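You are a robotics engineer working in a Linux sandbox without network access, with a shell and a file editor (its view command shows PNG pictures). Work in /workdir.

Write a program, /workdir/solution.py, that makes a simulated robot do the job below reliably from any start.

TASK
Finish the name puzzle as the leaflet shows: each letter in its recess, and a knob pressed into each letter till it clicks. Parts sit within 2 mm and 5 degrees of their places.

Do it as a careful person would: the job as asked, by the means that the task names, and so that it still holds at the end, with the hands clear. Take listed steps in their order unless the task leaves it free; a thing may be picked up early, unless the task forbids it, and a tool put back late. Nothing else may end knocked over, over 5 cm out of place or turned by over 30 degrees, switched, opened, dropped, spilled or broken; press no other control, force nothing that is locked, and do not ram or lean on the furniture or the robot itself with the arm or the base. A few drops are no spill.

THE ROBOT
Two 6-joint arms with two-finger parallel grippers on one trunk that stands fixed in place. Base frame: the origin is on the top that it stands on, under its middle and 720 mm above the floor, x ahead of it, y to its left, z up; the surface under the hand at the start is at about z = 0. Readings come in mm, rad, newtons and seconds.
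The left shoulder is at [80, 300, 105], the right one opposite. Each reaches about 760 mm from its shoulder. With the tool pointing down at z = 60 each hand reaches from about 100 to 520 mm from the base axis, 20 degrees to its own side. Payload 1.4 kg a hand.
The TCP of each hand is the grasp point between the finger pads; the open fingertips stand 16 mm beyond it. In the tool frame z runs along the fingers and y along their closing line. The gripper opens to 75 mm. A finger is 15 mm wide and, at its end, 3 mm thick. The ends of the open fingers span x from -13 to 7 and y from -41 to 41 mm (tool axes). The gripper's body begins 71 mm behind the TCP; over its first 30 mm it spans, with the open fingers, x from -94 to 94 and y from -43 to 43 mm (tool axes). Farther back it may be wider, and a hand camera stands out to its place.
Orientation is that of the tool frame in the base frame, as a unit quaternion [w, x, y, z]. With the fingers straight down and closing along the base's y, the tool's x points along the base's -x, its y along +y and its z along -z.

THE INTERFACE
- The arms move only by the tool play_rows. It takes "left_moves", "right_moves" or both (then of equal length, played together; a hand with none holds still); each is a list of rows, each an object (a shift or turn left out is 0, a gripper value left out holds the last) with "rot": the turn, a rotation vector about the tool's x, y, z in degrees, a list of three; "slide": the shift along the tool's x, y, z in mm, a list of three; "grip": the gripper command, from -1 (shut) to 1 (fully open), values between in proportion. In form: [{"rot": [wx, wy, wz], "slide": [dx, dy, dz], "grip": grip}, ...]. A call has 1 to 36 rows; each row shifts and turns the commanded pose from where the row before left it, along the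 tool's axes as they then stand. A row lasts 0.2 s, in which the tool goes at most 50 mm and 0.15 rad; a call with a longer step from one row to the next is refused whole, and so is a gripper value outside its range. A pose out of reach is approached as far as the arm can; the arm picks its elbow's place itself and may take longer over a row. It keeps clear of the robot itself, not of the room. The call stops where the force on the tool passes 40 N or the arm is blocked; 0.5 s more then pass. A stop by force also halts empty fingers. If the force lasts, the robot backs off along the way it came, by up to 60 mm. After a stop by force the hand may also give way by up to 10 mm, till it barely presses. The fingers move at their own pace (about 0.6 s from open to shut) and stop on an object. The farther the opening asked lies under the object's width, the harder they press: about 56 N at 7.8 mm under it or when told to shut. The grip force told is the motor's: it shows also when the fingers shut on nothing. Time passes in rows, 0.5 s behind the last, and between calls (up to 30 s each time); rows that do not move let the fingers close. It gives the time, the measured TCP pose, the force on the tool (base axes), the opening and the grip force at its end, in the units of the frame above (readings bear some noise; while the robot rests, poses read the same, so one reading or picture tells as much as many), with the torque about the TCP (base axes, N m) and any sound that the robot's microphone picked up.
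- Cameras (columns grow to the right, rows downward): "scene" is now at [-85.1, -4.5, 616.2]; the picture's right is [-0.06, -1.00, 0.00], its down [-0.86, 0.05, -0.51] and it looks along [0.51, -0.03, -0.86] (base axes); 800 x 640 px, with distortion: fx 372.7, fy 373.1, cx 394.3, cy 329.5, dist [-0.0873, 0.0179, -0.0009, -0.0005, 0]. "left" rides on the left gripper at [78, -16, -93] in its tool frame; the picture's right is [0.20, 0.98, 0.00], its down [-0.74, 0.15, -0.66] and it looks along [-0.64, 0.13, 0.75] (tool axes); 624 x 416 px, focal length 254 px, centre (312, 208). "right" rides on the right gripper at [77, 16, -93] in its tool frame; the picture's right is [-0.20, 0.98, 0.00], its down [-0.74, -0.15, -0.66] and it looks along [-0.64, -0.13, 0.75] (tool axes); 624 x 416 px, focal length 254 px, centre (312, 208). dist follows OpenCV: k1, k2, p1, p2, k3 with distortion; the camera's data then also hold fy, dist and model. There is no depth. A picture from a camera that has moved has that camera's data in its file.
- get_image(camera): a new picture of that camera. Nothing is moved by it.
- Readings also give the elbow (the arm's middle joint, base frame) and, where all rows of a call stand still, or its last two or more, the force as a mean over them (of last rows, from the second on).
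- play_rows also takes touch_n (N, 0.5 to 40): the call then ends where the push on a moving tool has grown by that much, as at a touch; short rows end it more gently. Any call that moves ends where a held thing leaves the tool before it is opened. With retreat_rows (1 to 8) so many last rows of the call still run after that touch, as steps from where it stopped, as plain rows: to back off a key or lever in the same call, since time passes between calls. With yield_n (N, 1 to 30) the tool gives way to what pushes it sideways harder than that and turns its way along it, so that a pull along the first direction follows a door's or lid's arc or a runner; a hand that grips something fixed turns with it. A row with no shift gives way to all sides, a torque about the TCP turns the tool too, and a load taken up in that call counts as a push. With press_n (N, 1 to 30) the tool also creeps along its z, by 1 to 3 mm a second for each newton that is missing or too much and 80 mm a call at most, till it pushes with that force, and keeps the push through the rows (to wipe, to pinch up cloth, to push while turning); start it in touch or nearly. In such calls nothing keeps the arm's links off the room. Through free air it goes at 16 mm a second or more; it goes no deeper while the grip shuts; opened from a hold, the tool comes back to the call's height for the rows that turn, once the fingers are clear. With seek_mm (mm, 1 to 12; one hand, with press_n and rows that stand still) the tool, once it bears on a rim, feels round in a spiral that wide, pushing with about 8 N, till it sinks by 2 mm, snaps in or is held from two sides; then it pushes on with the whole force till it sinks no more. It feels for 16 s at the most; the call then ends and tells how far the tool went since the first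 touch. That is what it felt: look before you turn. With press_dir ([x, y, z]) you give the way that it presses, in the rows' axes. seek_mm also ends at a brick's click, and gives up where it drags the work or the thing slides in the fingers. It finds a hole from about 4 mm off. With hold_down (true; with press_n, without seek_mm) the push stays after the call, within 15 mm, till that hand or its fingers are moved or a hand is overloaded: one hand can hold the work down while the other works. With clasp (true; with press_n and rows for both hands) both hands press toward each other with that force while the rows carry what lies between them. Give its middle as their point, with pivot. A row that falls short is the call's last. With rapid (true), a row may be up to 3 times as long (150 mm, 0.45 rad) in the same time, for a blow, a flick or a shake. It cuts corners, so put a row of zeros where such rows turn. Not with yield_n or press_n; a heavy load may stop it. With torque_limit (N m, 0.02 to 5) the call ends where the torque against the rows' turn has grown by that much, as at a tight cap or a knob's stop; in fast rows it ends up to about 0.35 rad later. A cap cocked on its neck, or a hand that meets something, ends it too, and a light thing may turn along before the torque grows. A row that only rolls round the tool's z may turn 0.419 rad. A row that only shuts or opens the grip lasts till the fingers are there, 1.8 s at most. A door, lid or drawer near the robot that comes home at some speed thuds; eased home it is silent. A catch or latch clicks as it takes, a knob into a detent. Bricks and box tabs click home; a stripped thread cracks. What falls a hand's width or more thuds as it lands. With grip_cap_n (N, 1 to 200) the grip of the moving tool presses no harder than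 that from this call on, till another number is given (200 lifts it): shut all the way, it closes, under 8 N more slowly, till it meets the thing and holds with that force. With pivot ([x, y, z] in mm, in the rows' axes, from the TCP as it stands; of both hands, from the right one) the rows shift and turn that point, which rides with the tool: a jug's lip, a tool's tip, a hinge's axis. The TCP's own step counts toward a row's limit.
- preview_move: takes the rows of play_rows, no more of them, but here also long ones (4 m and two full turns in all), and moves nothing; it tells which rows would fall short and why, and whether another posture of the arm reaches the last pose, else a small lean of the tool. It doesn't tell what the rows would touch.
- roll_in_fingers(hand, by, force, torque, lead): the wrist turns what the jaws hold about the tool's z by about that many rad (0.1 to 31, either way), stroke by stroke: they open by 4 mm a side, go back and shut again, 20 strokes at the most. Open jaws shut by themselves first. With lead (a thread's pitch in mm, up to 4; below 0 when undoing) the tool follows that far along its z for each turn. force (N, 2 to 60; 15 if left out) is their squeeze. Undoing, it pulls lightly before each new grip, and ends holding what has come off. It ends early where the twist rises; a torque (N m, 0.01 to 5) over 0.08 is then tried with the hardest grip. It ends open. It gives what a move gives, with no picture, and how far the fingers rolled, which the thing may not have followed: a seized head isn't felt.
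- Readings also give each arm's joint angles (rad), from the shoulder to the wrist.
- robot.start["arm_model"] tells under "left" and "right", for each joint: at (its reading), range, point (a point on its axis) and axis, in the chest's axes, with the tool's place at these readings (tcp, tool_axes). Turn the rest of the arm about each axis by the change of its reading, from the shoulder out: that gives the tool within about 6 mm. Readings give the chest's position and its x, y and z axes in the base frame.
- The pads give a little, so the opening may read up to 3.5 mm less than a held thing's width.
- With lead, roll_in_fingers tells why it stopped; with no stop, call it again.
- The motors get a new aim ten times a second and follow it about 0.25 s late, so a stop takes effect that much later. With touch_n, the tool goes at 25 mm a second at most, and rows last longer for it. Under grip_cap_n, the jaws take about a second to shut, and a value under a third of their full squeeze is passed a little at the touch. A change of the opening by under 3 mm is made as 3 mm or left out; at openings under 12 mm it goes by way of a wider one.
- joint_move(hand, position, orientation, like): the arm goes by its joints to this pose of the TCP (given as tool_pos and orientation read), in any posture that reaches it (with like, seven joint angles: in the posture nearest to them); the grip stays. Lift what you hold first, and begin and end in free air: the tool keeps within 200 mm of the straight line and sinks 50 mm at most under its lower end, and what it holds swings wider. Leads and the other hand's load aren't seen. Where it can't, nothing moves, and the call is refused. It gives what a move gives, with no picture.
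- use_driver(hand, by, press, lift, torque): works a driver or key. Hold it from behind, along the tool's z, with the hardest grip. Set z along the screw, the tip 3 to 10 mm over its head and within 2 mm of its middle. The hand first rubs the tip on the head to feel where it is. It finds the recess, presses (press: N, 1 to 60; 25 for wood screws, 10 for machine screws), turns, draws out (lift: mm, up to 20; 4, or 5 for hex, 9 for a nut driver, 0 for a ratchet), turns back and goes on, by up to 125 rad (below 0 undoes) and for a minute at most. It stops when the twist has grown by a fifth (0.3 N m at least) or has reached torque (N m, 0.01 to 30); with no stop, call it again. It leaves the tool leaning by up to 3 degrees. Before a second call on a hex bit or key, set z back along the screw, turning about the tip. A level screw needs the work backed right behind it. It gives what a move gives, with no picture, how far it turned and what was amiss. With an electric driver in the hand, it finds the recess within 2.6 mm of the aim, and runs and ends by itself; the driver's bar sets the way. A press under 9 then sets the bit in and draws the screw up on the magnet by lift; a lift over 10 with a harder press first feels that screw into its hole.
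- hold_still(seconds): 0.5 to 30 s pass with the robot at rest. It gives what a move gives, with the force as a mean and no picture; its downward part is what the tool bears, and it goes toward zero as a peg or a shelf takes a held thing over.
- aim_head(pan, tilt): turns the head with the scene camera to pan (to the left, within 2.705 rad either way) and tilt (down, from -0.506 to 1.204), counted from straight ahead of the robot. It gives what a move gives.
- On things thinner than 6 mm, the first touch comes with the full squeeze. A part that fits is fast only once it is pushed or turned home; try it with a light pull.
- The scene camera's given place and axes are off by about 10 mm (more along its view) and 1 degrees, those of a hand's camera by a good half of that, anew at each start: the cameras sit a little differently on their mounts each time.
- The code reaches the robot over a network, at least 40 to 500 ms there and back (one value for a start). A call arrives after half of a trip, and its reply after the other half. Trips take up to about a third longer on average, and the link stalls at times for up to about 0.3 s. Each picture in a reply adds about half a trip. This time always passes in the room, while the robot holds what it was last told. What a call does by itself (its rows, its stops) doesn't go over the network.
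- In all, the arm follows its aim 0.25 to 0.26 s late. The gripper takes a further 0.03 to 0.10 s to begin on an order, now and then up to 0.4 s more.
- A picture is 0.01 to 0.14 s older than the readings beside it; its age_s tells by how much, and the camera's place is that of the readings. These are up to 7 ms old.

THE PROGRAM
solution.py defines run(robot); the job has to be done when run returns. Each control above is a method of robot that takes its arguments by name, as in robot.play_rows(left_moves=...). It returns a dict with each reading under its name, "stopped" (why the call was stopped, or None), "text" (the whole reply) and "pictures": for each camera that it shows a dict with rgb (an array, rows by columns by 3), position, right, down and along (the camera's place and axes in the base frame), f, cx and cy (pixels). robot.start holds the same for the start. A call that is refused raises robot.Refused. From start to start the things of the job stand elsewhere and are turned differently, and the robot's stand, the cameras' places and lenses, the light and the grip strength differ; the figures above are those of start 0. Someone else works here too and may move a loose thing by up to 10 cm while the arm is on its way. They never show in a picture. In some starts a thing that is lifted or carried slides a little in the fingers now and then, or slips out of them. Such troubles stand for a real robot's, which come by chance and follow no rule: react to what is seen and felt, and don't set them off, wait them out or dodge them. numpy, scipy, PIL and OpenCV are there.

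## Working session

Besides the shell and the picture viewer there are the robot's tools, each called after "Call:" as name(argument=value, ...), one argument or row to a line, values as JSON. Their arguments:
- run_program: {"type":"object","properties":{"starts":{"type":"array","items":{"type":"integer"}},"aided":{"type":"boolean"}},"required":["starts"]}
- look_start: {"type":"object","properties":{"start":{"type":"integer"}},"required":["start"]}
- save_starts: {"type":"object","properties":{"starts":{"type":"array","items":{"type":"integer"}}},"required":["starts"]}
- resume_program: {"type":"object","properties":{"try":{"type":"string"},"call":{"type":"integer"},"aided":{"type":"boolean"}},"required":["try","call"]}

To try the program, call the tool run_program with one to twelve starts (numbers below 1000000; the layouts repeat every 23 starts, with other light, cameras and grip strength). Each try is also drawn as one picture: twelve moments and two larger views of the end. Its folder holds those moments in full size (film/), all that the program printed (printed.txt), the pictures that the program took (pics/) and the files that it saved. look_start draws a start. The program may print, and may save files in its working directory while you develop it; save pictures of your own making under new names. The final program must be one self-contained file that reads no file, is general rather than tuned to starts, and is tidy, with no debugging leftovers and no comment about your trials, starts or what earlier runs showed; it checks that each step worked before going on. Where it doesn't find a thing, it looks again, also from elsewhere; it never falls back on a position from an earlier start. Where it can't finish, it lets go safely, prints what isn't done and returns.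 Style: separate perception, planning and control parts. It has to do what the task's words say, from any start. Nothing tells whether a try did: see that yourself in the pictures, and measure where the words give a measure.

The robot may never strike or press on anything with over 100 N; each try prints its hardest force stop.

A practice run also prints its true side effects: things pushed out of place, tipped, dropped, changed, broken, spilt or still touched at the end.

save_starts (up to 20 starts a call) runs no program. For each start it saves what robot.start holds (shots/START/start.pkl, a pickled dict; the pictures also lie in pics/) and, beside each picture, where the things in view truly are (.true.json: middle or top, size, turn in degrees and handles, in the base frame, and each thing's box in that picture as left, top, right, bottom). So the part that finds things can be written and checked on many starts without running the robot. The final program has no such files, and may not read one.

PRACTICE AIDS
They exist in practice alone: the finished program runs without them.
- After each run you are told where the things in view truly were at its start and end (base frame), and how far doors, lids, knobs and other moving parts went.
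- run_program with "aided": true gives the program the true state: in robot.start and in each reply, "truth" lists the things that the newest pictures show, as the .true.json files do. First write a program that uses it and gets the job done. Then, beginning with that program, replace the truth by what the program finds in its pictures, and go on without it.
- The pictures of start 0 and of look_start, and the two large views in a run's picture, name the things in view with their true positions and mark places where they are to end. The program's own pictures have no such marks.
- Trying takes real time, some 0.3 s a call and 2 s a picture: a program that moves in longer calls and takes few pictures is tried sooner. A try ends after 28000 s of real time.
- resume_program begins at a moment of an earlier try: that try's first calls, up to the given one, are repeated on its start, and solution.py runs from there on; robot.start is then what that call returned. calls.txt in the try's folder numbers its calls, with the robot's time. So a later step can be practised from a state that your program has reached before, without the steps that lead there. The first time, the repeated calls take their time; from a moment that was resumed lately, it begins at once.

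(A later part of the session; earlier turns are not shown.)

```bash
cd /workdir; cat dev/src/40_parts.py dev/src/45_knobs.py
```

```text
# ======================================================================================
# Perception: letters
# ======================================================================================


def letter_outline(name, eye):
    """Edge points of a letter's top for an eye in its frame, and which of them border on something else than its sides."""
    outline = OUTLINES[name]
    points, along, normals = along_sides(outline, 2.0, 1.5)
    steepness = ((eye[:2] - points) * normals).sum(1) / (eye[2] - LETTER_THICKNESS)
    beside = at_height(points + 1.5 * normals, LETTER_THICKNESS)
    past = [beside + (beside - eye) * depth / (eye[2] - LETTER_THICKNESS) for depth in np.linspace(0, LETTER_THICKNESS, 5)]
    free = (steepness <= 0) & np.all([depth_in(outline, points) < -0.5 for points in past], axis=0)
    keep, ring = free | (np.abs(steepness) > 0.2), circle(12)
    points = np.r_[at_height(points[keep], LETTER_THICKNESS - LETTER_BEVEL),
                   at_height(HOLES[name] + HOLE_RADIUS * ring, LETTER_THICKNESS - 0.3)]
    return (points, at_height(np.r_[along[keep], ring[:, ::-1] * [-1, 1]], 0), at_height(np.r_[normals[keep], -ring], 0),
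            np.r_[free[keep], np.ones(len(ring), bool)])


def letter_edges(view, colour, name, pose, reach):
    """Look for the border of a letter's colour and, once close, for the edges between its top and its sides."""
    points, along, outward, on_outline = letter_outline(name, carry(invert(pose), view.eye))
    keep = view.sees(carry(pose, points)) & (on_outline | (reach < 4))
    pixels, normals = view.edge_normals(pose, points[keep], along[keep], outward[keep])
    across = slopes(view.smooth, pixels, normals, reach)
    offsets, peaks = strongest(np.maximum(-across @ TINTS[name], 0) + 0.5 * length(across) * ~on_outline[keep, None])
    found = (peaks > 2.5) & (lookup(colour, pixels + (offsets[:, None] - 2.5) * normals) > 0.15)
    return Edges(points[keep], normals, offsets, found, on_outline[keep])


def fit_letter(view, name, pose, reaches, prior):
    colour = blurred(view.colour(name, 14), 0.8)
    return fit_pose(view, pose, lambda pose, reach: letter_edges(view, colour, name, pose, reach), reaches, prior)


def find_seat(view, name, workplace, is_empty):
    """A letter's pose in its recess as a view has it, by the recesses and the seated letters nearest to it."""
    near = [letter for letter in workplace.letters.values() if abs(RECESS_PLACES[letter.name] - RECESS_PLACES[name]) < 140]
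    empty = [letter.name for letter in near if not letter.seated and (is_empty or letter.name != name)]
    colours = {letter.name: blurred(view.colour(letter.name, 14), 0.8) for letter in near if letter.seated and letter.name != name}
    to_base = invert(seat_pose(np.eye(4), name))

    def measure(seat, reach):
        sets = [(to_base, recess_edges(view, empty, seat @ to_base, reach))] if empty else []
        for other, colour in colours.items():
            frame = seat_pose(to_base, other)
            sets.append((frame, letter_edges(view, colour, other, seat @ frame, reach)))
        return Edges(*map(np.concatenate, zip(*((carry(frame, edges.points), edges.normals, edges.offsets, edges.found, edges.on_outline)
                                                for frame, edges in sets))))
    seat = seat_pose(workplace.base, name)
    fit = fit_pose(view, seat, measure, (6, 4, 3, 2, 2), trust((1.2, 1.2, 0.5), 0.002))
    trace("      seat", fit.support, fit.count, D(invert(seat) @ fit.pose))  #DEV
    return fit.pose if fit.support > 0.45 and fit.count >= 12 else seat


def letter_template(name, angle, sweep, cell, half):
    """A letter seen in its top's plane, where its foot seems swept aside: 1 on it, -1 beside it."""
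    top = carry(turn(Z, angle), at_height(OUTLINES[name], 0))[:, :2]
    body = np.zeros((2 * half + 1,) * 2, np.uint8)
    for share in np.linspace(0, 1, 6):
        fill(body, (top + share * sweep) / cell + half)
    return ((2.0 * body - cv2.dilate(body, np.ones((11, 11)))) / body.sum()).astype(np.float32)


def find_letter(view, name, workplace, near, radius):
    """The best fit of a letter that lies within a radius of a place, or None."""
    cell, half, window = 1.5, 38, 50
    frame = shift(at_height(near, BOARD_TOP + LETTER_THICKNESS))
    colour, seen = view.flattened(np.minimum(2 * view.colour(name), 1), frame, (radius + window * cell,) * 2, cell)
    evidence = ((2 * colour - 1) * seen).astype(np.float32)
    heaps = (cv2.blur(colour * seen, (27, 27)) - cv2.blur(colour * seen, (91, 91)))[window:-window, window:-window]
    trials = []
    for _ in range(4):
        _, height, _, (column, row) = cv2.minMaxLoc(heaps)
        cv2.circle(heaps, (column, row), 22, 0.0, -1)
        spot = place(frame) + [column * cell - radius, row * cell - radius, 0]
        if height < 0.12 or not workplace.in_work_area(spot):
            continue
        patch = evidence[row:row + 2 * window + 1, column:column + 2 * window + 1]
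        sweep = (view.eye - spot)[:2] * LETTER_THICKNESS / (view.eye[2] - BOARD_TOP)
        for angle in np.arange(0, 360, 8) * DEG:
            scores = cv2.matchTemplate(patch, letter_template(name, angle, sweep, cell, half), cv2.TM_CCORR)
            _, score, _, corner = cv2.minMaxLoc(scores)
            top = spot + at_height((np.array(corner) + half - window) * cell, 0)
            top += (view.eye - top) * (workplace.floor(top) - BOARD_TOP) / (view.eye - top)[2]
            trials.append((score, shift(top - LETTER_THICKNESS * Z) @ turn(Z, angle)))
    fits = []
    for score, pose in sorted(trials, key=lambda trial: -trial[0])[:4]:
        if score > 0.25:
            reach = np.clip(round(5 * view.scale(place(pose))), 3, 9)
            fits.append(fit_letter(view, name, pose, (reach, reach, 4, 3, 2, 2), trust((20, 20, 4), (0.1, 0.1, 0.3))))
    fits = [fit for fit in fits if fit.support > 0.62 and fit.count >= 45]
    return max(fits, key=lambda fit: fit.count * fit.support, default=None)


def seat_misfit(view, name, workplace):
    """How far a letter's corners seem to be from their places in the recess, in units of what a view can tell."""
    seat = find_seat(view, name, workplace, False)
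    fit = fit_letter(view, name, seat, (6, 4, 3, 2, 2), trust(3, 0.05))
    corners = at_height(OUTLINES[name], LETTER_THICKNESS)
    misses, sights = carry(fit.pose, corners) - carry(seat, corners), unit(view.eye - carry(seat, corners))
    misfit = np.hypot(length(np.cross(misses, sights)) / 0.7, (misses * sights).sum(1) / 1.8).max()
    trace("   recess", name, fit.support, fit.count, D(invert(seat) @ fit.pose), misses[:, 2].max(), "misfit", misfit)  #DEV
    return misfit if fit.support > 0.6 and fit.count >= 35 else np.inf


def find_held_letter(view, name, tool, expected):
    """The pose in the tool's frame of a letter between the fingers, which may have slid; or None."""
    fits = []
    for reaches, turns in (((7, 5, 3, 2, 2), (0.015, 0.06, 0.015)), ((14, 10, 7, 5, 3, 2, 2), (0.08, 0.25, 0.1))):
        prior = trust_moved(trust((reaches[0] / 2, 0.6, reaches[0] / 3), turns), expected)
        fits.append(fit_letter(view, name, tool @ expected, reaches, prior))
        trace("      held", fits[-1].support, fits[-1].count, D(expected @ invert(tool @ expected) @ fits[-1].pose @ invert(expected)))  #DEV
    fit = fits[int(fits[1].count > 1.15 * fits[0].count)]
    return invert(tool) @ fit.pose if fit.support > 0.4 and fit.count >= 25 else None


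def find_clutter(view, workplace):
    """Outlines of the heaps of cloth on the table; they have the Z's colour, but are too big for it."""
    frame = workplace.base @ shift([0, -110, BOARD_TOP - BASE_TOP])
    flat, seen = view.flattened(view.colour("Z", 10), frame, (760, 190), 2.0)
    cloth = cv2.morphologyEx(((flat > 0.3) & seen).astype(np.uint8), cv2.MORPH_CLOSE, np.ones((5, 5)))
    outlines = cv2.findContours(cv2.morphologyEx(cloth, cv2.MORPH_OPEN, np.ones((19, 19))), cv2.RETR_EXTERNAL, cv2.CHAIN_APPROX_SIMPLE)[0]
    return [carry(frame, at_height(hull(outline) * 2 - [760, 190], 0))[:, :2]
            for outline in outlines if cv2.contourArea(outline) * 4 > 5000]


# ======================================================================================
# Perception: knobs
# ======================================================================================


def knob_surface():
    """Rows (z, radius, slant of the normal) along a knob's profile, its rims included."""
    steps = np.diff(KNOB_PROFILE, axis=0)
    slants = np.arctan2(-steps[:, 1], steps[:, 0])
    rows = [(*(corner + share * step), slant) for corner, step, slant in zip(KNOB_PROFILE, steps, slants)
            for share in np.arange(0.2, length(step), 0.4) / length(step)]
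    rims = zip(KNOB_PROFILE, np.r_[-np.pi / 2, slants], np.r_[slants, np.pi / 2])
    return np.array(rows + [(*corner, slant) for corner, first, last in rims for slant in np.arange(first, last, 0.02)])


KNOB_SURFACE = knob_surface()


def knob_outline(eye):
    """Points, directions and normals of a knob's outline for an eye in its frame."""
    z, radius, slant = np.tile(KNOB_SURFACE, (2, 1)).T
    cosine = (radius - np.tan(slant) * (eye[2] - z)) / max(length(eye[:2]), 1e-6)
    around = np.arctan2(eye[1], eye[0]) + np.repeat([-1, 1], len(z) // 2) * np.arccos(np.clip(cosine, -1, 1))
    outward = np.c_[np.cos(around), np.sin(around)]
    points = at_height(outward * radius[:, None], z)[np.abs(cosine) < 1]
    normals = at_height(outward * np.cos(slant)[:, None], np.sin(slant))[np.abs(cosine) < 1]
    spaced = np.unique(np.round(points / 1.3) @ [1, 100, 10000], return_index=True)[1]
    points, normals = points[spaced], normals[spaced]
    sights = unit(eye - points)
    ray = (points + 0.4 * normals)[:, None] + np.arange(-24, 25, 1.5)[:, None] * sights[:, None]
    free = np.all(length(ray[..., :2]) > np.interp(ray[..., 2], *KNOB_PROFILE.T, left=0, right=0), axis=1)
    return points[free], np.cross(normals, sights)[free], normals[free]


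def opponents(image):
    """A picture's brightness, and how much each pixel is warm and is green."""
    return np.log(image + 25) @ np.array([(1 / 3, 1.5, -0.75), (1 / 3, 0, 1.5), (1 / 3, -1.5, -0.75)], np.float32)


def edge_field(image, floor):
    """The directions of edges, doubled, as vectors whose length is near 1 on a clear edge."""
    down, right = np.gradient(image, axis=(0, 1))
    energy = (down ** 2 + right ** 2).sum(2)
    doubled = np.dstack([(right ** 2 - down ** 2).sum(2), (2 * right * down).sum(2)])
    return (doubled / (0.6 * energy + 0.4 * blurred(energy, 2) + floor ** 2)[..., None]).astype(np.float32)


def sharp_edges(view):
    """The field of sharp edges, less the even grain of the wood."""
    channels = opponents(view.rgb)
    field = edge_field(blurred(channels, 0.8) - blurred(channels, 3), 0.02) * (view.hidden == 0)[..., None]
    return field - blurred(field, 8)


def doubled(normals):
    return np.c_[normals[:, 0] ** 2 - normals[:, 1] ** 2, 2 * normals.prod(1)]


def match_knob(view, field, poses, radius):
    """The best score of some knob poses, each slid within a radius, with that pose and its slide in pixels."""
    middle = carry(poses[0], KNOB_MIDDLE)
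    reach, half = (int(size * view.scale(middle)) + 1 for size in (radius, 26))
    centre = np.round(view.pixels(middle)).astype(int)
    patch = cv2.warpAffine(field, np.c_[np.eye(2), reach + half - centre], (2 * (reach + half) + 1,) * 2)
    matches = []
    for pose in poses:
        pixels, normals = view.edge_normals(pose, *knob_outline(carry(invert(pose), view.eye)))
        columns, rows = np.clip(np.round(pixels).astype(int) - centre + half, 0, 2 * half).T
        template = np.zeros((2 * half + 1, 2 * half + 1, 2), np.float32)
        np.add.at(template, (rows, columns), doubled(normals))
        _, total, _, corner = cv2.minMaxLoc(cv2.matchTemplate(patch, template, cv2.TM_CCORR))
        matches.append((total - 0.22 * len(pixels), total / len(pixels), pose, np.array(corner) - reach))
    return max(matches, key=lambda match: match[0])[1:]


def fit_knob(view, pose, reaches, prior, expected=None):
    """Fit a knob to the edges around it."""
    def measure(pose, reach):
        points, along, outward = knob_outline(carry(invert(pose), view.eye))
        keep = view.sees(carry(pose, points))
        pixels, normals = view.edge_normals(pose, points[keep], along[keep], outward[keep])
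        across = slopes(view.smooth, pixels, normals, reach)
        offsets, peaks = strongest(np.hypot(length(across), 2 * (across[..., 0] - across[..., 2])))
        return Edges(points[keep], normals, offsets, peaks > 4, np.ones(keep.sum()))
    return fit_pose(view, pose, measure, reaches, prior, expected)


def knob_agreement(view, field, pose):
    """The points of a knob's outline that are in sight, and how well the picture's edges follow each."""
    points, along, outward = knob_outline(carry(invert(pose), view.eye))
    pixels, normals = view.edge_normals(pose, points, along, outward)
    agreement = np.max([(lookup(field, pixels + step * normals) * doubled(normals)).sum(1) for step in (-0.6, 0, 0.6)], axis=0)
    return points[view.shows(pixels)], np.minimum(agreement, 1)[view.shows(pixels)]


def knob_likeness(view, field, pose):
    """How clearly a knob shows at a pose: it has edges on all sides and the colour of wood."""
    points, agreement = knob_agreement(view, field, pose)
    sideways = points @ np.cross(Z, carry(invert(pose), view.eye)) > 0
    quarters = 2 * (points[:, 2] > KNOB_MIDDLE[2] - 2) + sideways
    scores = np.sort([agreement[quarters == quarter].sum() / max((quarters == quarter).sum(), 4) for quarter in range(4)])
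    red, green, blue = np.percentile(lookup(view.smooth, view.pixels(carry(pose, np.outer(np.arange(-3, 19), Z)))), 30, axis=0)
    wooden = red > 40 and 0.25 < blue / red < 0.93 and 0.2 < (green - blue) / (red - blue) < 0.95
    return (scores.mean() + scores[:2].mean()) / 2 * wooden


def knob_spots(view, workplace, near, radius):
    """Places within a radius where edges of many directions lie close together, the likeliest first."""
    frame = shift(at_height(near, BOARD_TOP + 4))
    flat, seen = view.flattened(view.smooth, frame, (radius, radius))
    field = edge_field(blurred(opponents(flat), 1.2), 0.02) * cv2.erode(seen.astype(np.uint8), np.ones((5, 5)))[..., None]
    corners = blurred(length(field), 8) - length(blurred(field, 8))
    rows, columns = np.nonzero((corners == cv2.dilate(corners, np.ones((25, 25)))) & (corners > 0.05) & seen)
    spots = place(frame) + at_height(np.c_[columns, rows][np.argsort(-corners[rows, columns])] - radius, 0)
    steep = view.eye[2] - spots[:, 2] > 0.5 * length(view.eye - spots)
    return spots[steep & workplace.in_work_area(spots)]


def settled(view, pose, workplace):
    """A lying knob's pose, moved along the lines of sight till it rests on the floor, where that is even."""
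    ends = carry(pose, np.outer([0, KNOB_SHOULDER], Z))
    floors = np.r_[workplace.floor(ends, -2), workplace.floor(ends, 2)]
    if np.ptp(floors) > 0:
        return pose
    head, shoulder = view.on_plane(view.pixels(ends), floors[0] + HEAD_RADIUS - [0, KNOB_SHOULDER * np.sin(KNOB_DROOP)])
    return lying_knob(head, np.arctan2(*(shoulder - head)[1::-1]))


def find_standing_knob(view, field, mouth):
    """The knob that stands in a hole; its clarity is low if there is none."""
    pose = standing_knob(mouth)
    if not view.sees(carry(pose, Knob.shell)).all():
        return Knob(pose, 0.0)
    slide = match_knob(view, field, pose[None], 5)[2]
    ends = view.on_plane(view.pixels(place(pose)) + np.array([0 * slide, slide]), pose[2, 3])
    fit = fit_knob(view, shift(ends[1] - ends[0]) @ pose, (2, 2), trust((3, 3, 0.7), 0.01))
    return Knob(fit.pose, knob_likeness(view, field, fit.pose))


def find_knobs(view, workplace, near, radius, on_base=False):
    """The loose knobs that stand in the stands, or lie within a radius of a place."""
    field, found = sharp_edges(view), []
    standing = [find_standing_knob(view, field, mouth) for mouth in workplace.stands]
    if any(knob.clarity for knob in standing): trace("   stands", np.array([knob.clarity for knob in standing]))  #DEV
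    kept = [knob for knob in standing if knob.clarity > 0.5]
    for knob in kept:
        view.hide_part(knob)
    view.hide_things(workplace, base_too=not on_base)
    field = sharp_edges(view)
    for spot in knob_spots(view, workplace, near, radius)[:40 if on_base else 16]:
        middle = view.on_plane(view.pixels(spot), workplace.floor(spot) + HEAD_RADIUS - 0.8)
        score, pose, slide = match_knob(view, field, lying_knob(middle, np.arange(0, 360, 12) * DEG) @ shift(-KNOB_MIDDLE), 17)
        if score > 0.3:
            ends = view.on_plane(view.pixels(middle) + np.array([0 * slide, slide]), middle[2])
            fit = fit_knob(view, shift(ends[1] - ends[0]) @ pose, (3, 2, 2), trust((3, 5, 5), (0.3, 0.15, 0.01)))
            found.append(Knob(settled(view, fit.pose, workplace), knob_likeness(view, field, fit.pose)))
    for knob in sorted(found, key=lambda knob: -knob.clarity):
        if knob.clarity > 0.39 and all(length(knob.middle - other.middle) > 14 for other in kept):
            kept.append(knob)
    return kept


def find_knob_again(view, expected):
    """The pose of a knob that is still within some mm of where it was, at the same height; or None."""
    field = sharp_edges(view)
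    slide = match_knob(view, field, expected[None], 5)[2]
    ends = view.on_plane(view.pixels(place(expected)) + np.array([0 * slide, slide]), expected[2, 3])
    prior = trust_moved(trust((3, 3, 0.3), (0.03, 0.03, 0.1)), shift(-place(expected)) @ expected) + trust(100, (1, 1, 0.01))
    fit = fit_knob(view, shift(ends[1] - ends[0]) @ expected, (3, 2, 2), prior)
    agreement = knob_agreement(view, field, fit.pose)[1]
    trace("      again", agreement.mean(), len(agreement), fit.support)  #DEV
    return fit.pose if len(agreement) >= 20 and agreement.mean() > 0.36 else None


def find_held_knob(view, tool, expected):
    """The pose in the tool's frame of a knob between the fingers, however it has swung; or None."""
    field, head = sharp_edges(view), shift(place(expected) * [1, 0, 1])
    found = []
    for swings, radius, bonus in ((np.array([swing_of(expected)]), 1.5, 2), (np.arange(-12, 113, 4) * DEG, 4, 0)):
        _, pose, slide = match_knob(view, field, tool @ head @ turn(Y, swings), radius)
        slid = shift(view.pose[:3, :2] @ slide / view.scale(place(pose))) @ pose
        prior = trust_moved(trust((1.8, 0.7, 0.8), 1), turn(Y, swing_of(invert(tool) @ pose))) + trust(100, (0.08, 0.2, 0.01))
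        fit = fit_knob(view, slid, (2, 2, 2), prior, pose)
        agreement = knob_agreement(view, field, fit.pose)[1]
        trace("      held", agreement.mean(), len(agreement), fit.support, place(invert(tool) @ fit.pose), swing_of(invert(tool) @ fit.pose) / DEG)  #DEV
        found.append(((agreement - 0.3).sum() + bonus, agreement.mean(), invert(tool) @ fit.pose))
    _, clearness, held = max(found, key=lambda option: option[0])
    return held if clearness > 0.35 else None
```

```bash
cd /workdir; cat dev/src/50_planning.py; cat dev/src/55_moves.py
```

```text
# ======================================================================================
# Planning: free room and paths
# ======================================================================================


RANDOM = np.random.default_rng(0)


class Obstacles:
    """Distances to the things on the table, which are kept as outlines with a height each."""
    CORNER = np.array([-120.0, -820.0])
    SHAPE = (1900, 660)

    def __init__(self, workplace, without=()):
        self.workplace = workplace
        layers = {}

        def add(outline, top):
            fill(layers.setdefault(top, np.ones(self.SHAPE, np.uint8)), outline - self.CORNER, 0)
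        for outline in workplace.clutter:
            add(outline, 28.0)
            add(outline.mean(0) + 0.75 * (outline - outline.mean(0)), 75.0)
        for free, part in itertools.product(layers.values(), workplace.parts):  # cloth gives way where a part is to be taken
            fill(free, part.middle[:2] + 52 * circle(24) - self.CORNER)
        add(workplace.on_table(BASE_OUTLINE), BASE_TOP)
        add(workplace.on_table(STOPS_OUTLINE), STOP_TOP)
        for stand in STAND_PLACES:
            add(workplace.on_table(stand + STAND_OUTLINE), STOP_TOP)
        for part in workplace.parts:
            for outline, _, top in [] if part in without else part.solids():
                add(outline, 3.0 * np.ceil(top / 3 - 0.2))
        add(48 * circle(24), 700.0)
        for hand in HANDS:
            add(arm_foot(hand)[:2] + 52 * circle(24), 160.0)
        self.layers = {top: cv2.distanceTransform(free, cv2.DIST_L2, 5) for top, free in layers.items()}

    def to_things(self, points):
        cells = np.clip(np.nan_to_num(points[..., :2] - self.CORNER + 0.5), 0, np.array(self.SHAPE[::-1]) - 1).astype(int)
        gaps = []
        for top, distances in self.layers.items():
            beside, above = distances[cells[..., 1], cells[..., 0]], points[..., 2] - top
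            gaps.append(np.where(beside > 0, np.hypot(beside, np.maximum(above, 0)), above))
        return np.min(gaps, axis=0)

    def to_floor(self, points):
        return points[..., 2] - np.minimum(self.workplace.floor(points, 2.0), BOARD_TOP)

    def to_shelf(self, points):
        back, z = carry(invert(self.workplace.base), points)[..., 1] - SHELF_FRONT, points[..., 2]
        level = np.maximum(np.maximum(SHELF_UNDERSIDE - z, z - SHELF_TOP), 0)
        leaflet = (z - SHELF_TOP) * np.sin(LEAFLET_LEAN) - back * np.cos(LEAFLET_LEAN)
        return np.minimum(np.hypot(np.maximum(-back, 0), level), np.where(z > SHELF_TOP, leaflet, np.inf))

    def room(self, poses, balls):
        """The least distance of balls that ride on poses to anything."""
        points = carry(poses, balls[:, :3])
        gaps = np.minimum(np.minimum(self.to_things(points), self.to_floor(points)), self.to_shelf(points))
        return (gaps - balls[:, 3]).min(axis=-1)

    def room_of_arm(self, chain, joints, opening):
        """The room of the arm and of the hand, without its fingertips."""
        upper, fore, wrist, tool = chain.links(joints)
        hand_balls = np.vstack([body_balls(chain.hand), *finger_balls(opening).reshape(2, -1, 4)[:, -6:]])
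        limb = carry(invert(upper) @ tool, hand_balls[:, :3])
        to_limb = np.hypot(length(limb[..., :2]), np.maximum(limb[..., 2] - UPPER_ARM, 0)) - hand_balls[:, 3] - 42
        return np.min([self.room(tool, hand_balls), self.room(wrist, WRIST_BALLS), self.room(fore, FOREARM_BALLS[1:]),
                       to_limb.min(axis=-1)], axis=0)

    def room_of_all(self, chain, joints, opening, load=NO_LOAD):
        """The room of the arm, its fingers, and the balls that cover its load."""
        balls = np.vstack([finger_balls(opening), load])
        return np.minimum(self.room_of_arm(chain, joints, opening), self.room(chain.tool(joints), balls))


def joint_line(start, end, step):
    count = max(1, int(np.ceil(np.abs(end - start).max() / step)))
    return np.linspace(start, end, count + 1)


def joint_distance(start, end):
    return length((end - start) * [1.0, 1.0, 1.0, 0.6, 0.6, 0.35])


def plan_path(start, goal, room, margin):
    """Joint waypoints from start to goal with a margin of room, less only near the ends; or None."""
    at_ends = room(np.array([start, goal]))

    def advance(a, b):
        """The free part of the line from a to b."""
        line = joint_line(a, b, 0.02)
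        allowed = np.minimum(at_ends[0] + 40 * joint_distance(line, start), at_ends[1] + 40 * joint_distance(line, goal))
        blocked = room(line) < np.minimum(margin, allowed - 1.5)
        return line[:max(1, blocked.argmax() - 3)] if blocked.any() else line

    def is_free(a, b):
        return np.array_equal(advance(a, b)[-1], b)

    def grow(tree, target):
        """Add a branch toward a target to a tree, which is a list of paths from its root."""
        path = min(tree, key=lambda path: joint_distance(path[-1], target))
        line = advance(path[-1], target)
        if len(line) > 1:
            tree.append(path + [line[-1]])
            return tree[-1]
        return None

    def shortened(path):
        for _ in range(60):
            if len(path) > 2:
                first, last = np.sort(RANDOM.choice(len(path) - 1, 2, replace=False))
                a, b = (path[k] + RANDOM.uniform() * (path[k + 1] - path[k]) for k in (first, last))
                for trial in ([], [a], [b], [a, b]):
                    trial = [path[first], *trial, path[last + 1]]
                    if len(trial) <= last - first + 2 and all(map(is_free, trial, trial[1:])):
                        path = path[:first] + trial + path[last + 2:]
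                        break
        return path
    if is_free(start, goal):
        return [start, goal]
    trees = [[start]], [[goal]]
    for attempt in range(700):
        spread = RANDOM.uniform(0.05, 0.25 + attempt / 500) * np.array([0.6, 1, 1, 1, 0.7, 0.5])
        target = start + RANDOM.uniform(-0.1, 1.1) * (goal - start) + spread * RANDOM.normal(size=6)
        branch = grow(trees[attempt % 2], np.clip(target, JOINT_LOW + 0.08, JOINT_HIGH - 0.08))
        other = branch and grow(trees[1 - attempt % 2], branch[-1])
        if other and np.array_equal(other[-1], branch[-1]):
            path = branch + other[-2::-1]
            return shortened(path[::-1] if attempt % 2 else path)
    return None


# ======================================================================================
# Planning: viewpoints
# ======================================================================================


def viewpoints(arm, aims, distances, obstacles, margin, count):
    """Joints and camera poses from which a hand's camera looks down at one of some points."""
    chain, mount = arm.chain, arm.camera_on_tool
    tools = (turn(Z, RANDOM.uniform(-np.pi, np.pi, count)) @ FINGERS_DOWN
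             @ turn(Y, RANDOM.uniform(-20 * DEG, 35 * DEG, count)) @ turn(X, RANDOM.uniform(-25 * DEG, 25 * DEG, count)))
    cameras = tools @ mount
    sights = cameras[:, :3, :3] @ unit(np.array([0.0, -0.33, 1.0]))
    cameras[:, :3, 3] = aims[RANDOM.integers(len(aims), size=count)] - sights * RANDOM.uniform(*distances, (count, 1))
    joints = chain.joints_for(cameras @ invert(mount))
    keep = (joint_room(joints) > 0.1) & (sights[:, 2] < -0.6)
    joints, cameras = joints[keep], cameras[keep]
    keep = obstacles.room_of_all(chain, joints, FULL_OPENING) > margin
    return joints[keep], cameras[keep]


def coverage(lens, cameras, points, farthest):
    """Which points each camera would see, from near enough and steeply enough."""
    local = carry(invert(cameras), points)
    steep = place(cameras)[:, 2:] - points[:, 2] > 0.6 * length(local)
    return lens.shows(lens.project(local), 25) & (length(local) < farthest) & steep


def calibration_views(arm, obstacles, count):
    """Joints from which a hand sees much of the base, in postures that differ widely."""
    marks = carry(obstacles.workplace.base, [(u, v, 0) for u in np.linspace(-150, 150, 16) for v in (-28, 28)])
    joints, cameras = viewpoints(arm, marks, (170, 330), obstacles, 32, 4000)
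    seen = coverage(arm.lens, cameras, marks, 380).sum(1)
    joints, seen = joints[seen >= 0.7 * seen.max(initial=1)], seen[seen >= 0.7 * seen.max(initial=1)]
    if not len(joints):
        return []
    chosen = [joints[seen.argmax()]]
    while len(chosen) < count:
        chosen.append(joints[np.min([joint_distance(joints, other) for other in chosen], axis=0).argmax()])
    tour = [chosen.pop(0)]
    while chosen:
        tour.append(chosen.pop(int(joint_distance(np.array(chosen), tour[-1]).argmin())))
    return tour


def close_view(arms, part, obstacles, used):
    """The first of some arms that can see a part from near by, and not from a place already used, with its joints; or None."""
    points = part.middle + 1.5 * (carry(part.pose, part.shell) - part.middle)
    for farthest, arm in itertools.product((220, 330), arms):
        joints, cameras = viewpoints(arm, part.middle[None], (140, farthest), obstacles, 16, 2500)
        keep = coverage(arm.lens, cameras, points, farthest + 70).all(axis=1)
        sights = place(cameras) - part.middle
        costs = length(sights) / 100 - 3 * unit(sights)[:, 2] + 0.5 * np.abs(joints[:, 5])
        costs += sum(3 * np.exp(-length(place(cameras) - eye) / 50) for eye in used)
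        if keep.any():
            return arm, joints[keep][costs[keep].argmin()]
    return None


def survey_cells(workplace, margin):
    """Points that cover the board, and the table within a margin of it."""
    (left, near), (right, far) = BOARD_OUTLINE[0] - margin, BOARD_OUTLINE[2] + [margin, 10]
    cells = carry(workplace.base, [(u, v, -6) for u in np.arange(left, right + 1, 20) for v in np.arange(far, near - 1, -20)])
    return cells[np.all([length(cells - arm_foot(hand)) > 85 for hand in HANDS], axis=0) & (length(cells) > 85)]


def survey_views(arms, cells, obstacles):
    """Few views that show all the cells: each is an arm, its joints, and the middle of the cells that it adds."""
    options, seen = [], []
    for arm in arms:
        joints, cameras = viewpoints(arm, cells, (170, 290), obstacles, 20, 6000)
        options += [(arm, posture) for posture in joints]
        seen.append(coverage(arm.lens, cameras, cells, 310))
    seen, chosen = np.vstack(seen), []
    while seen.sum(1).max(initial=0) > 1:
        best = seen.sum(1).argmax()
        chosen.append((*options[best], cells[seen[best]].mean(axis=0)))
        cells, seen = cells[~seen[best]], seen[:, ~seen[best]]
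    return chosen


def parking_joints(hand):
    """A posture out of the way, with the hand high and turned off to its own side."""
    return np.array([SIDE[hand] * 1.45, -0.25, 1.55, 1.2, 0.0, 0.0])


# ======================================================================================
# Planning: grasps, and moves from one place to another
# ======================================================================================

# Where a letter can be pinched: middle, direction of the closing line in degrees, width, and a cost.
PINCHES = {
    "H": [(0, 0, 0, 46, 0), (0, 16, 0, 46, 0.5), (0, -16, 0, 46, 0.5), (15.5, 0, 90, 56, 0.7), (-15.5, 0, 90, 56, 0.7)],
    "A": [(-2.2, -20.8, 16.9, 49.8, 0.6), (2.2, -20.8, -16.9, 49.8, 0.6), (9.8, 0, 90, 56, 0.6), (-9.8, 0, 90, 56, 0.6)],
    "Z": [(0, 0, 90, 56, 0), (12, 0, 90, 56, 0.5), (-12, 0, 90, 56, 0.5), (0, 21, 0, 44, 0.9), (0, -21, 0, 44, 0.9)],
    "E": [(-2, 0, 90, 56, 0), (11, 0, 90, 56, 0.6), (-13, 0, 90, 56, 0.5), (0, 21.4, 0, 42, 0.9), (0, -21.4, 0, 42, 0.9)],
    "L": [(-12, 0, 0, 16, 0.3), (-12, 16, 0, 16, 1.0), (-12, 0, 90, 56, 0.2), (0, -20.4, 0, 40, 0.6),
          (10, -20.4, 90, 15.2, 1.1)]}
PINCH_DEPTH = 7.5
HOVER = 30.0


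@dataclass(eq=False)
class Grasp:
    """A tool pose in a part's frame; the fingers come and go with a gap on each side."""
    tool: np.ndarray
    width: float
    gap: float
    cost: float
    exact: bool = True  # false where it will only do for laying the part down again


@dataclass
class Move:
    """One arm takes a part and brings it to its final place, or to one for a new grasp."""
    arm: object
    grasp: Grasp
    goal: np.ndarray  # a letter's pose at the end
    final: bool
    cost: float


def letter_grasps(name):
    grasps = []
    for (x, y, direction, width, cost), flip, skew, tilt in itertools.product(
            PINCHES[name], (0, 180), (0, -12, 12), np.arange(-48, 37, 6) * DEG):
        tips = shift([x, y, LETTER_THICKNESS - PINCH_DEPTH + 6 * abs(np.sin(tilt))])
        tool = tips @ turn(Z, (direction + flip + skew - 90) * DEG) @ FINGERS_DOWN @ turn(Y, tilt) @ shift([-1.2, 0, -FINGER_END])
        grasps += [Grasp(tool, width, gap + 2 * bool(skew), cost + 5 * (tilt - 0.2) ** 2 + 1.5 * bool(skew) + extra,
                         exact=not skew and tilt > -15 * DEG) for gap, extra in ((7.5, 0), (4.0, 0.6))]
    return grasps


def posture_costs(chain, tools, openings, obstacles, rise):
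    """How awkward tool poses are, when they are reached from a height above; inf where impossible."""
    joints = chain.joints_for(np.array([tools, raised(tools, rise / 2), raised(tools, rise)]))
    slack = joint_room(joints).min(axis=0)
    costs = np.full(len(tools), np.inf)
    for opening in np.unique(openings):
        chosen = (slack > 0.04) & (openings == opening)
        if chosen.any():
            arm_room = obstacles.room_of_arm(chain, joints[:, chosen], opening).min(axis=0)
            finger_room = obstacles.room(tools[chosen], finger_balls(opening))
            cost = np.exp(-slack[chosen] / 0.12) + 3 * np.exp(-arm_room / 8) + 2 * np.exp(-finger_room / 2)
            costs[chosen] = np.where((arm_room > 4) & (finger_room > 1), cost, np.inf)
    return costs


def strain(arm, point):
    """The cost of fine work far from an arm's foot, where the arm gives most."""
    return max(length((point - arm_foot(arm.hand))[:2]) - 380, 0) ** 2 / 50 ** 2


def grasp_costs(chain, grasps, pose, obstacles, gap=None, rise=HOVER):
    """The costs of holding a part at a pose with each of some grasps."""
    openings = np.array([grasp.width + 2 * (gap or grasp.gap) for grasp in grasps])
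    return posture_costs(chain, pose @ np.array([grasp.tool for grasp in grasps]), openings, obstacles, rise)


def free_spots(obstacles, radius):
    """Places on the board where a part can be laid down, those between the arms first."""
    grid = carry(obstacles.workplace.base, [(u, v, BOARD_TOP - BASE_TOP) for u in np.arange(-380, 381, 20)
                                            for v in np.arange(radius - 136, 30, 10)])
    spots = grid[obstacles.to_things(grid) > radius + 5]
    awkward = np.max([length(spots - arm_foot(hand)) for hand in HANDS], axis=0) - np.minimum(obstacles.to_things(spots), 70)
    chosen = []
    for spot in spots[np.argsort(awkward)]:
        if len(chosen) < 8 and all(length(spot - other) > 38 for other in chosen):
            chosen.append(spot)
    return chosen


def best_of(grasps, costs, count):
    order = [k for k in np.argsort(costs)[:count] if np.isfinite(costs[k])]
    return [grasps[k] for k in order], costs[order]


def letter_pick_cost(arm, letter, obstacles):
    grasps = letter_grasps(letter.name)
    return (grasp_costs(arm.chain, grasps, letter.pose, obstacles) + [grasp.cost for grasp in grasps]).min()


def plan_letter(letter, arms, obstacles):
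    """The possible moves of a letter: into its recess, or to a spot from where that can be done."""
    grasps = letter_grasps(letter.name)
    own = np.array([grasp.cost for grasp in grasps])
    inexact = np.array([0 if grasp.exact else np.inf for grasp in grasps])
    seats = [seat_pose(obstacles.workplace.base, letter.name) @ turn(Z, angle) for angle in (0, np.pi)[:1 + (letter.name in "HZ")]]
    picks = {arm: own + grasp_costs(arm.chain, grasps, letter.pose, obstacles) + strain(arm, letter.middle) / 2 for arm in arms}
    moves, endings = [], []
    for arm, seat in itertools.product(arms, seats):
        setting = own + inexact + grasp_costs(arm.chain, grasps, seat, obstacles, gap=3.0) + strain(arm, place(seat))
        moves += [Move(arm, grasp, seat, True, cost) for grasp, cost in zip(grasps, picks[arm] + setting)]
        endings.append((arm, *best_of(grasps, setting, 12)))
    if min(move.cost for move in moves) > 5:
        starts = [(arm, *best_of(grasps, picks[arm], 6)) for arm in arms]
        for spot, angle in itertools.product(free_spots(obstacles, 36), np.arange(0, 360, 45) * DEG):
            relay = shift(spot) @ turn(Z, angle)
            onward = min([(costs + grasp_costs(arm.chain, options, relay, obstacles)).min()
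                          for arm, options, costs in endings if options], default=np.inf)
            for arm, options, costs in starts:
                if options and np.isfinite(onward):
                    costs = costs + grasp_costs(arm.chain, options, relay, obstacles, gap=3.0) + onward + 3
                    moves += [Move(arm, grasp, relay, False, cost) for grasp, cost in zip(options, costs)]
    return [move for move in moves if np.isfinite(move.cost)]


# A knob is taken by its head.  If it was lying, it is then swung into line with the fingers:
# in a light grip, its tip is pushed against one of the stops around the base.
GOOD_SWING = 8 * DEG
SWING_SLACK = 10 * DEG
GOOD_HOLD = shift([0, 0, 11.5]) @ turn(Y, GOOD_SWING)
AT_FINGERTIPS = shift([1.2, 0, FINGER_END - KNOB_PROFILE[0, 0]])
LOW_HOVER = 20.0


def is_in_line(held):
    return abs(swing_of(held) - GOOD_SWING) < SWING_SLACK


def attitudes(yaws, tilts, leans):
    """Tool attitudes: fingers down, turned, tilted about their closing line and leant along it."""
    yaw, tilt, lean = np.reshape(np.meshgrid(yaws, tilts, leans), (3, -1))
    return turn(Z, yaw) @ FINGERS_DOWN @ turn(X, lean) @ turn(Y, tilt)


def fingertips(opening):
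    """The corners of the fingers' ends, in the tool frame."""
    corners = np.array([(x, y, FINGER_END) for x in (-4.8, 7.2) for y in (0, 2.6)])
    return np.vstack([finger_points(corners, side, opening) for side in (-1, 1)])


def knob_grasps(knob, workplace):
    """Ways to take a knob by its head, with the fingers as far down as the floor lets them."""
    head, axis = place(knob.pose), knob.pose[:3, 2]
    if axis[2] < -0.8:
        turns = attitudes(np.arange(0, 360, 15) * DEG, np.arange(-18, 1, 6) * DEG, np.array([0, -15, 15]) * DEG)
    else:
        yaws = np.arctan2(axis[1], axis[0]) + np.add.outer([0, 180], [0, -14, 14]).ravel() * DEG
        turns = attitudes(yaws, np.arange(-40, 25, 8) * DEG, np.array([0, -10, 10, -18, 18, -25, 25, -31, 31]) * DEG)
    tools = shift(head) @ turns @ shift(-np.outer(1.2 - 8 * turns[:, 2, 0], X) - FINGER_END * Z)

    def depths(opening):
        tips = carry(tools, fingertips(opening))
        return np.minimum((tips[..., 2] - workplace.floor(tips, 1.5)).min(axis=1) / -tools[:, 2, 2], HEAD_RADIUS)
    shut, grasps = depths(2 * HEAD_RADIUS), []
    pegs = np.swapaxes(turns[:, :3, :3], 1, 2) @ axis
    costs = (3 * (1 + turns[:, 2, 2]) + 5 * np.abs(pegs[:, 1]) + 0.25 * np.maximum(5.5 - shut, 0) ** 2
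             + np.abs(np.arctan2(pegs[:, 0], pegs[:, 2]) - GOOD_SWING))
    for gap, extra in ((7.0, 0), (3.5, 0.8)):
        depth = np.minimum(depths(2 * (HEAD_RADIUS + gap)), shut)
        for k in np.flatnonzero((depth > -0.2) & (shut > 2) & (np.abs(pegs[:, 1]) < 0.3)):
            tool = invert(knob.pose) @ tools[k] @ shift(depth[k] * Z)
            grasps.append(Grasp(tool, 2 * HEAD_RADIUS, gap, costs[k] + extra + 0.3 * (shut[k] - depth[k]), shut[k] > 2.8))
    return grasps


def knob_picks(arm, knob, obstacles, count):
    """An arm's best grasps of a knob, and their costs."""
    grasps = knob_grasps(knob, obstacles.workplace)
    if not grasps:
        return [], np.zeros(0)
    costs = grasp_costs(arm.chain, grasps, raised(knob.pose, 2.5), obstacles, rise=LOW_HOVER)
    return best_of(grasps, costs + [grasp.cost for grasp in grasps] + strain(arm, knob.middle) / 2, count)


def knob_pick_cost(arm, knob, obstacles):
    return knob_picks(arm, knob, obstacles, 1)[1].min(initial=np.inf)


def stop_faces(base):
    """Frames on the stops' outer faces, a little over the board, with x into the stop."""
    (end, side), height = STOPS_OUTLINE[2], BOARD_TOP + 3.5 - BASE_TOP
    faces = [(-end, v, 0) for v in (-22, 0, 22)] + [(u, -side, 90) for u in range(-140, 141, 20)]
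    return np.array([base @ turn(Z, half) @ shift([u, v, height]) @ turn(Z, angle * DEG)
                     for u, v, angle in faces for half in (0, np.pi)])


def pivot_path(face, held, lean, shares):
    """Tool poses that swing a held knob upright about its tip, from a lean toward a face's x."""
    excess = swing_of(held) - GOOD_SWING
    leans = np.clip(excess, -lean, lean) * (1 - shares)
    tips = shift(np.outer(1.2 * np.abs(np.sin(leans)) - 2.7, X)) @ turn(Z, np.pi * (excess > 0)) @ FINGERS_DOWN
    return face @ (tips @ turn(Y, leans) @ shift(-KNOB_TIP * Z) @ turn(Y, excess * (shares - 1) - GOOD_SWING) @ shift(-place(held)))


def plan_pivot(arm, held, obstacles):
    """The best way to swing a held knob: its cost, the face, and the lean to begin with."""
    best = (np.inf, None, None)
    faces = stop_faces(obstacles.workplace.base)
    faces = faces[obstacles.to_things(carry(faces, [(-16, 0, -3), (-28, 0, -3)])).min(axis=1) > 12]
    strains = np.array([strain(arm, spot) / 2 for spot in place(faces)])
    for lean, skew in itertools.product(np.array([46, 53, 60, 66]) * DEG, np.array([0, -25, 25]) * DEG):
        tools = pivot_path((faces @ turn(Z, skew))[:, None], held, lean, np.array([0, 0.5, 1])).reshape(-1, 4, 4)
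        costs = posture_costs(arm.chain, tools, np.full(len(tools), 13.0), obstacles, 14).reshape(-1, 3).mean(axis=1)
        costs += strains + abs(skew) + ((lean - 46 * DEG) / (13 * DEG)) ** 2
        if costs.min(initial=np.inf) < best[0]:
            best = (costs.min(), faces[costs.argmin()] @ turn(Z, skew), lean)
    return best


def plan_insertion(arm, held, mouth, obstacles):
    """The cost of the best tool pose that has a held knob pressed into a hole, and that pose."""
    tools = standing_knob(mouth @ turn(Z, np.arange(0, 360, 10) * DEG)) @ invert(held)
    costs = posture_costs(arm.chain, tools, np.full(len(tools), 26.0), obstacles, HOVER) + strain(arm, place(mouth))
    return costs.min(), tools[costs.argmin()]


def plan_knob(knob, mouth, arms, obstacles, count):
    """The best few moves of a knob for each arm: on to a hole, or to a spot for a better grasp."""
    endings = {arm: plan_insertion(arm, GOOD_HOLD, mouth, obstacles)[0] for arm in arms}
    relay, moves = 6 + min(endings.values()), []
    for arm in arms:
        for grasp, cost in zip(*knob_picks(arm, knob, obstacles, count)):
            held = invert(grasp.tool)
            onward = endings[arm] if grasp.exact else np.inf
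            if onward < relay and not is_in_line(held):
                onward += plan_pivot(arm, held, obstacles)[0] + 1.5 * (swing_of(held) < 0)
            moves.append(Move(arm, grasp, None, onward < relay, cost + min(onward, relay)))
    return moves


def plan_laying(arm, obstacles):
    """The tool pose at which a held part lies on the board at a free spot; or None."""
    if isinstance(arm.part, Knob):
        tilt = np.copysign(np.pi / 2 - KNOB_DROOP, swing_of(arm.held)) - swing_of(arm.held)
    else:
        tilt = -swing_of(arm.held @ FINGERS_DOWN)
    turns = attitudes(np.arange(0, 360, 30) * DEG, [tilt, np.clip(tilt, -25 * DEG, 20 * DEG)], [0])
    shell = carry(arm.held, arm.part.shell)
    lowest = carry(turns, np.vstack([shell, fingertips(arm.opening)]))[..., 2].min(axis=1)
    turns = shift(-at_height(carry(turns, shell.mean(axis=0)), lowest)) @ turns
    askew = np.abs(np.arcsin(turns[:, 2, 0]) + tilt)
    best = (np.inf, None)
    for rank, spot in enumerate(free_spots(obstacles, 34)):
        tools = shift(spot) @ turns
        costs = posture_costs(arm.chain, raised(tools, 3), np.full(len(tools), arm.opening + 10), obstacles, HOVER)
        costs += 8 * askew + 0.3 * rank + RANDOM.uniform(0, 0.5)
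        best = min(best, (costs.min(), tools[costs.argmin()]), key=lambda option: option[0])
    return best[1]


def plan_push(part, arms, obstacles, pick_cost):
    """For a part that can't be taken as it lies: an arm, and where its shut fingers begin and end a push; or None."""
    floor = obstacles.workplace.floor
    balls, radii = carry(part.pose, part.balls[:, :3]), part.balls[:, 3]
    centre = np.average(balls, axis=0, weights=radii ** 3)
    turns = attitudes(np.arange(0, 360, 15) * DEG, np.array([0, -15, -30]) * DEG, np.array([0, -20, 20, -32, 32, -42, 42]) * DEG)
    best = (np.inf, None)
    for way in at_height(circle(12), 0):
        in_lane = np.abs((balls - centre) @ np.cross(Z, way)) < radii + 6
        touch = centre - way * (3 + ((centre - balls) @ way + radii)[in_lane].max())
        for distance in (14, 28, 50):
            passing = at_height(balls, part.middle[2]) + np.multiply.outer(np.linspace(0.4, 1, 4) * distance, way)[:, None]
            if (obstacles.to_things(passing) < radii - 2).any() or floor(passing).max() > floor(balls).max():
                break
            pushed = replace(part, pose=shift(distance * way + (floor(centre + distance * way) - floor(centre)) * Z) @ part.pose)
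            onward = min(pick_cost(arm, pushed, obstacles) for arm in arms) + distance / 25 + RANDOM.uniform(0, 0.5)
            if onward >= best[0]:
                continue
            stroke = touch + np.outer([-7, distance / 2, distance], way)
            tools = shift(stroke[:, None]) @ turns @ shift([-1.2, 0, -FINGER_END])
            tips = carry(tools, fingertips(0))
            tools = shift(np.outer((floor(tips, 1.5) - tips[..., 2]).max(axis=(0, 2)) + 2, Z)) @ tools
            for arm in arms:
                costs = posture_costs(arm.chain, tools.reshape(-1, 4, 4), np.zeros(3 * len(turns)), obstacles, LOW_HOVER)
                costs = costs.reshape(3, -1).mean(axis=0) + 3 * (1 + turns[:, 2, 2]) + 2 * np.abs(turns[:, :3, 0] @ way) + onward
                if costs.min() < best[0]:
                    best = (costs.min(), (arm, *tools[[0, 2], costs.argmin()]))
    return best[1]
```

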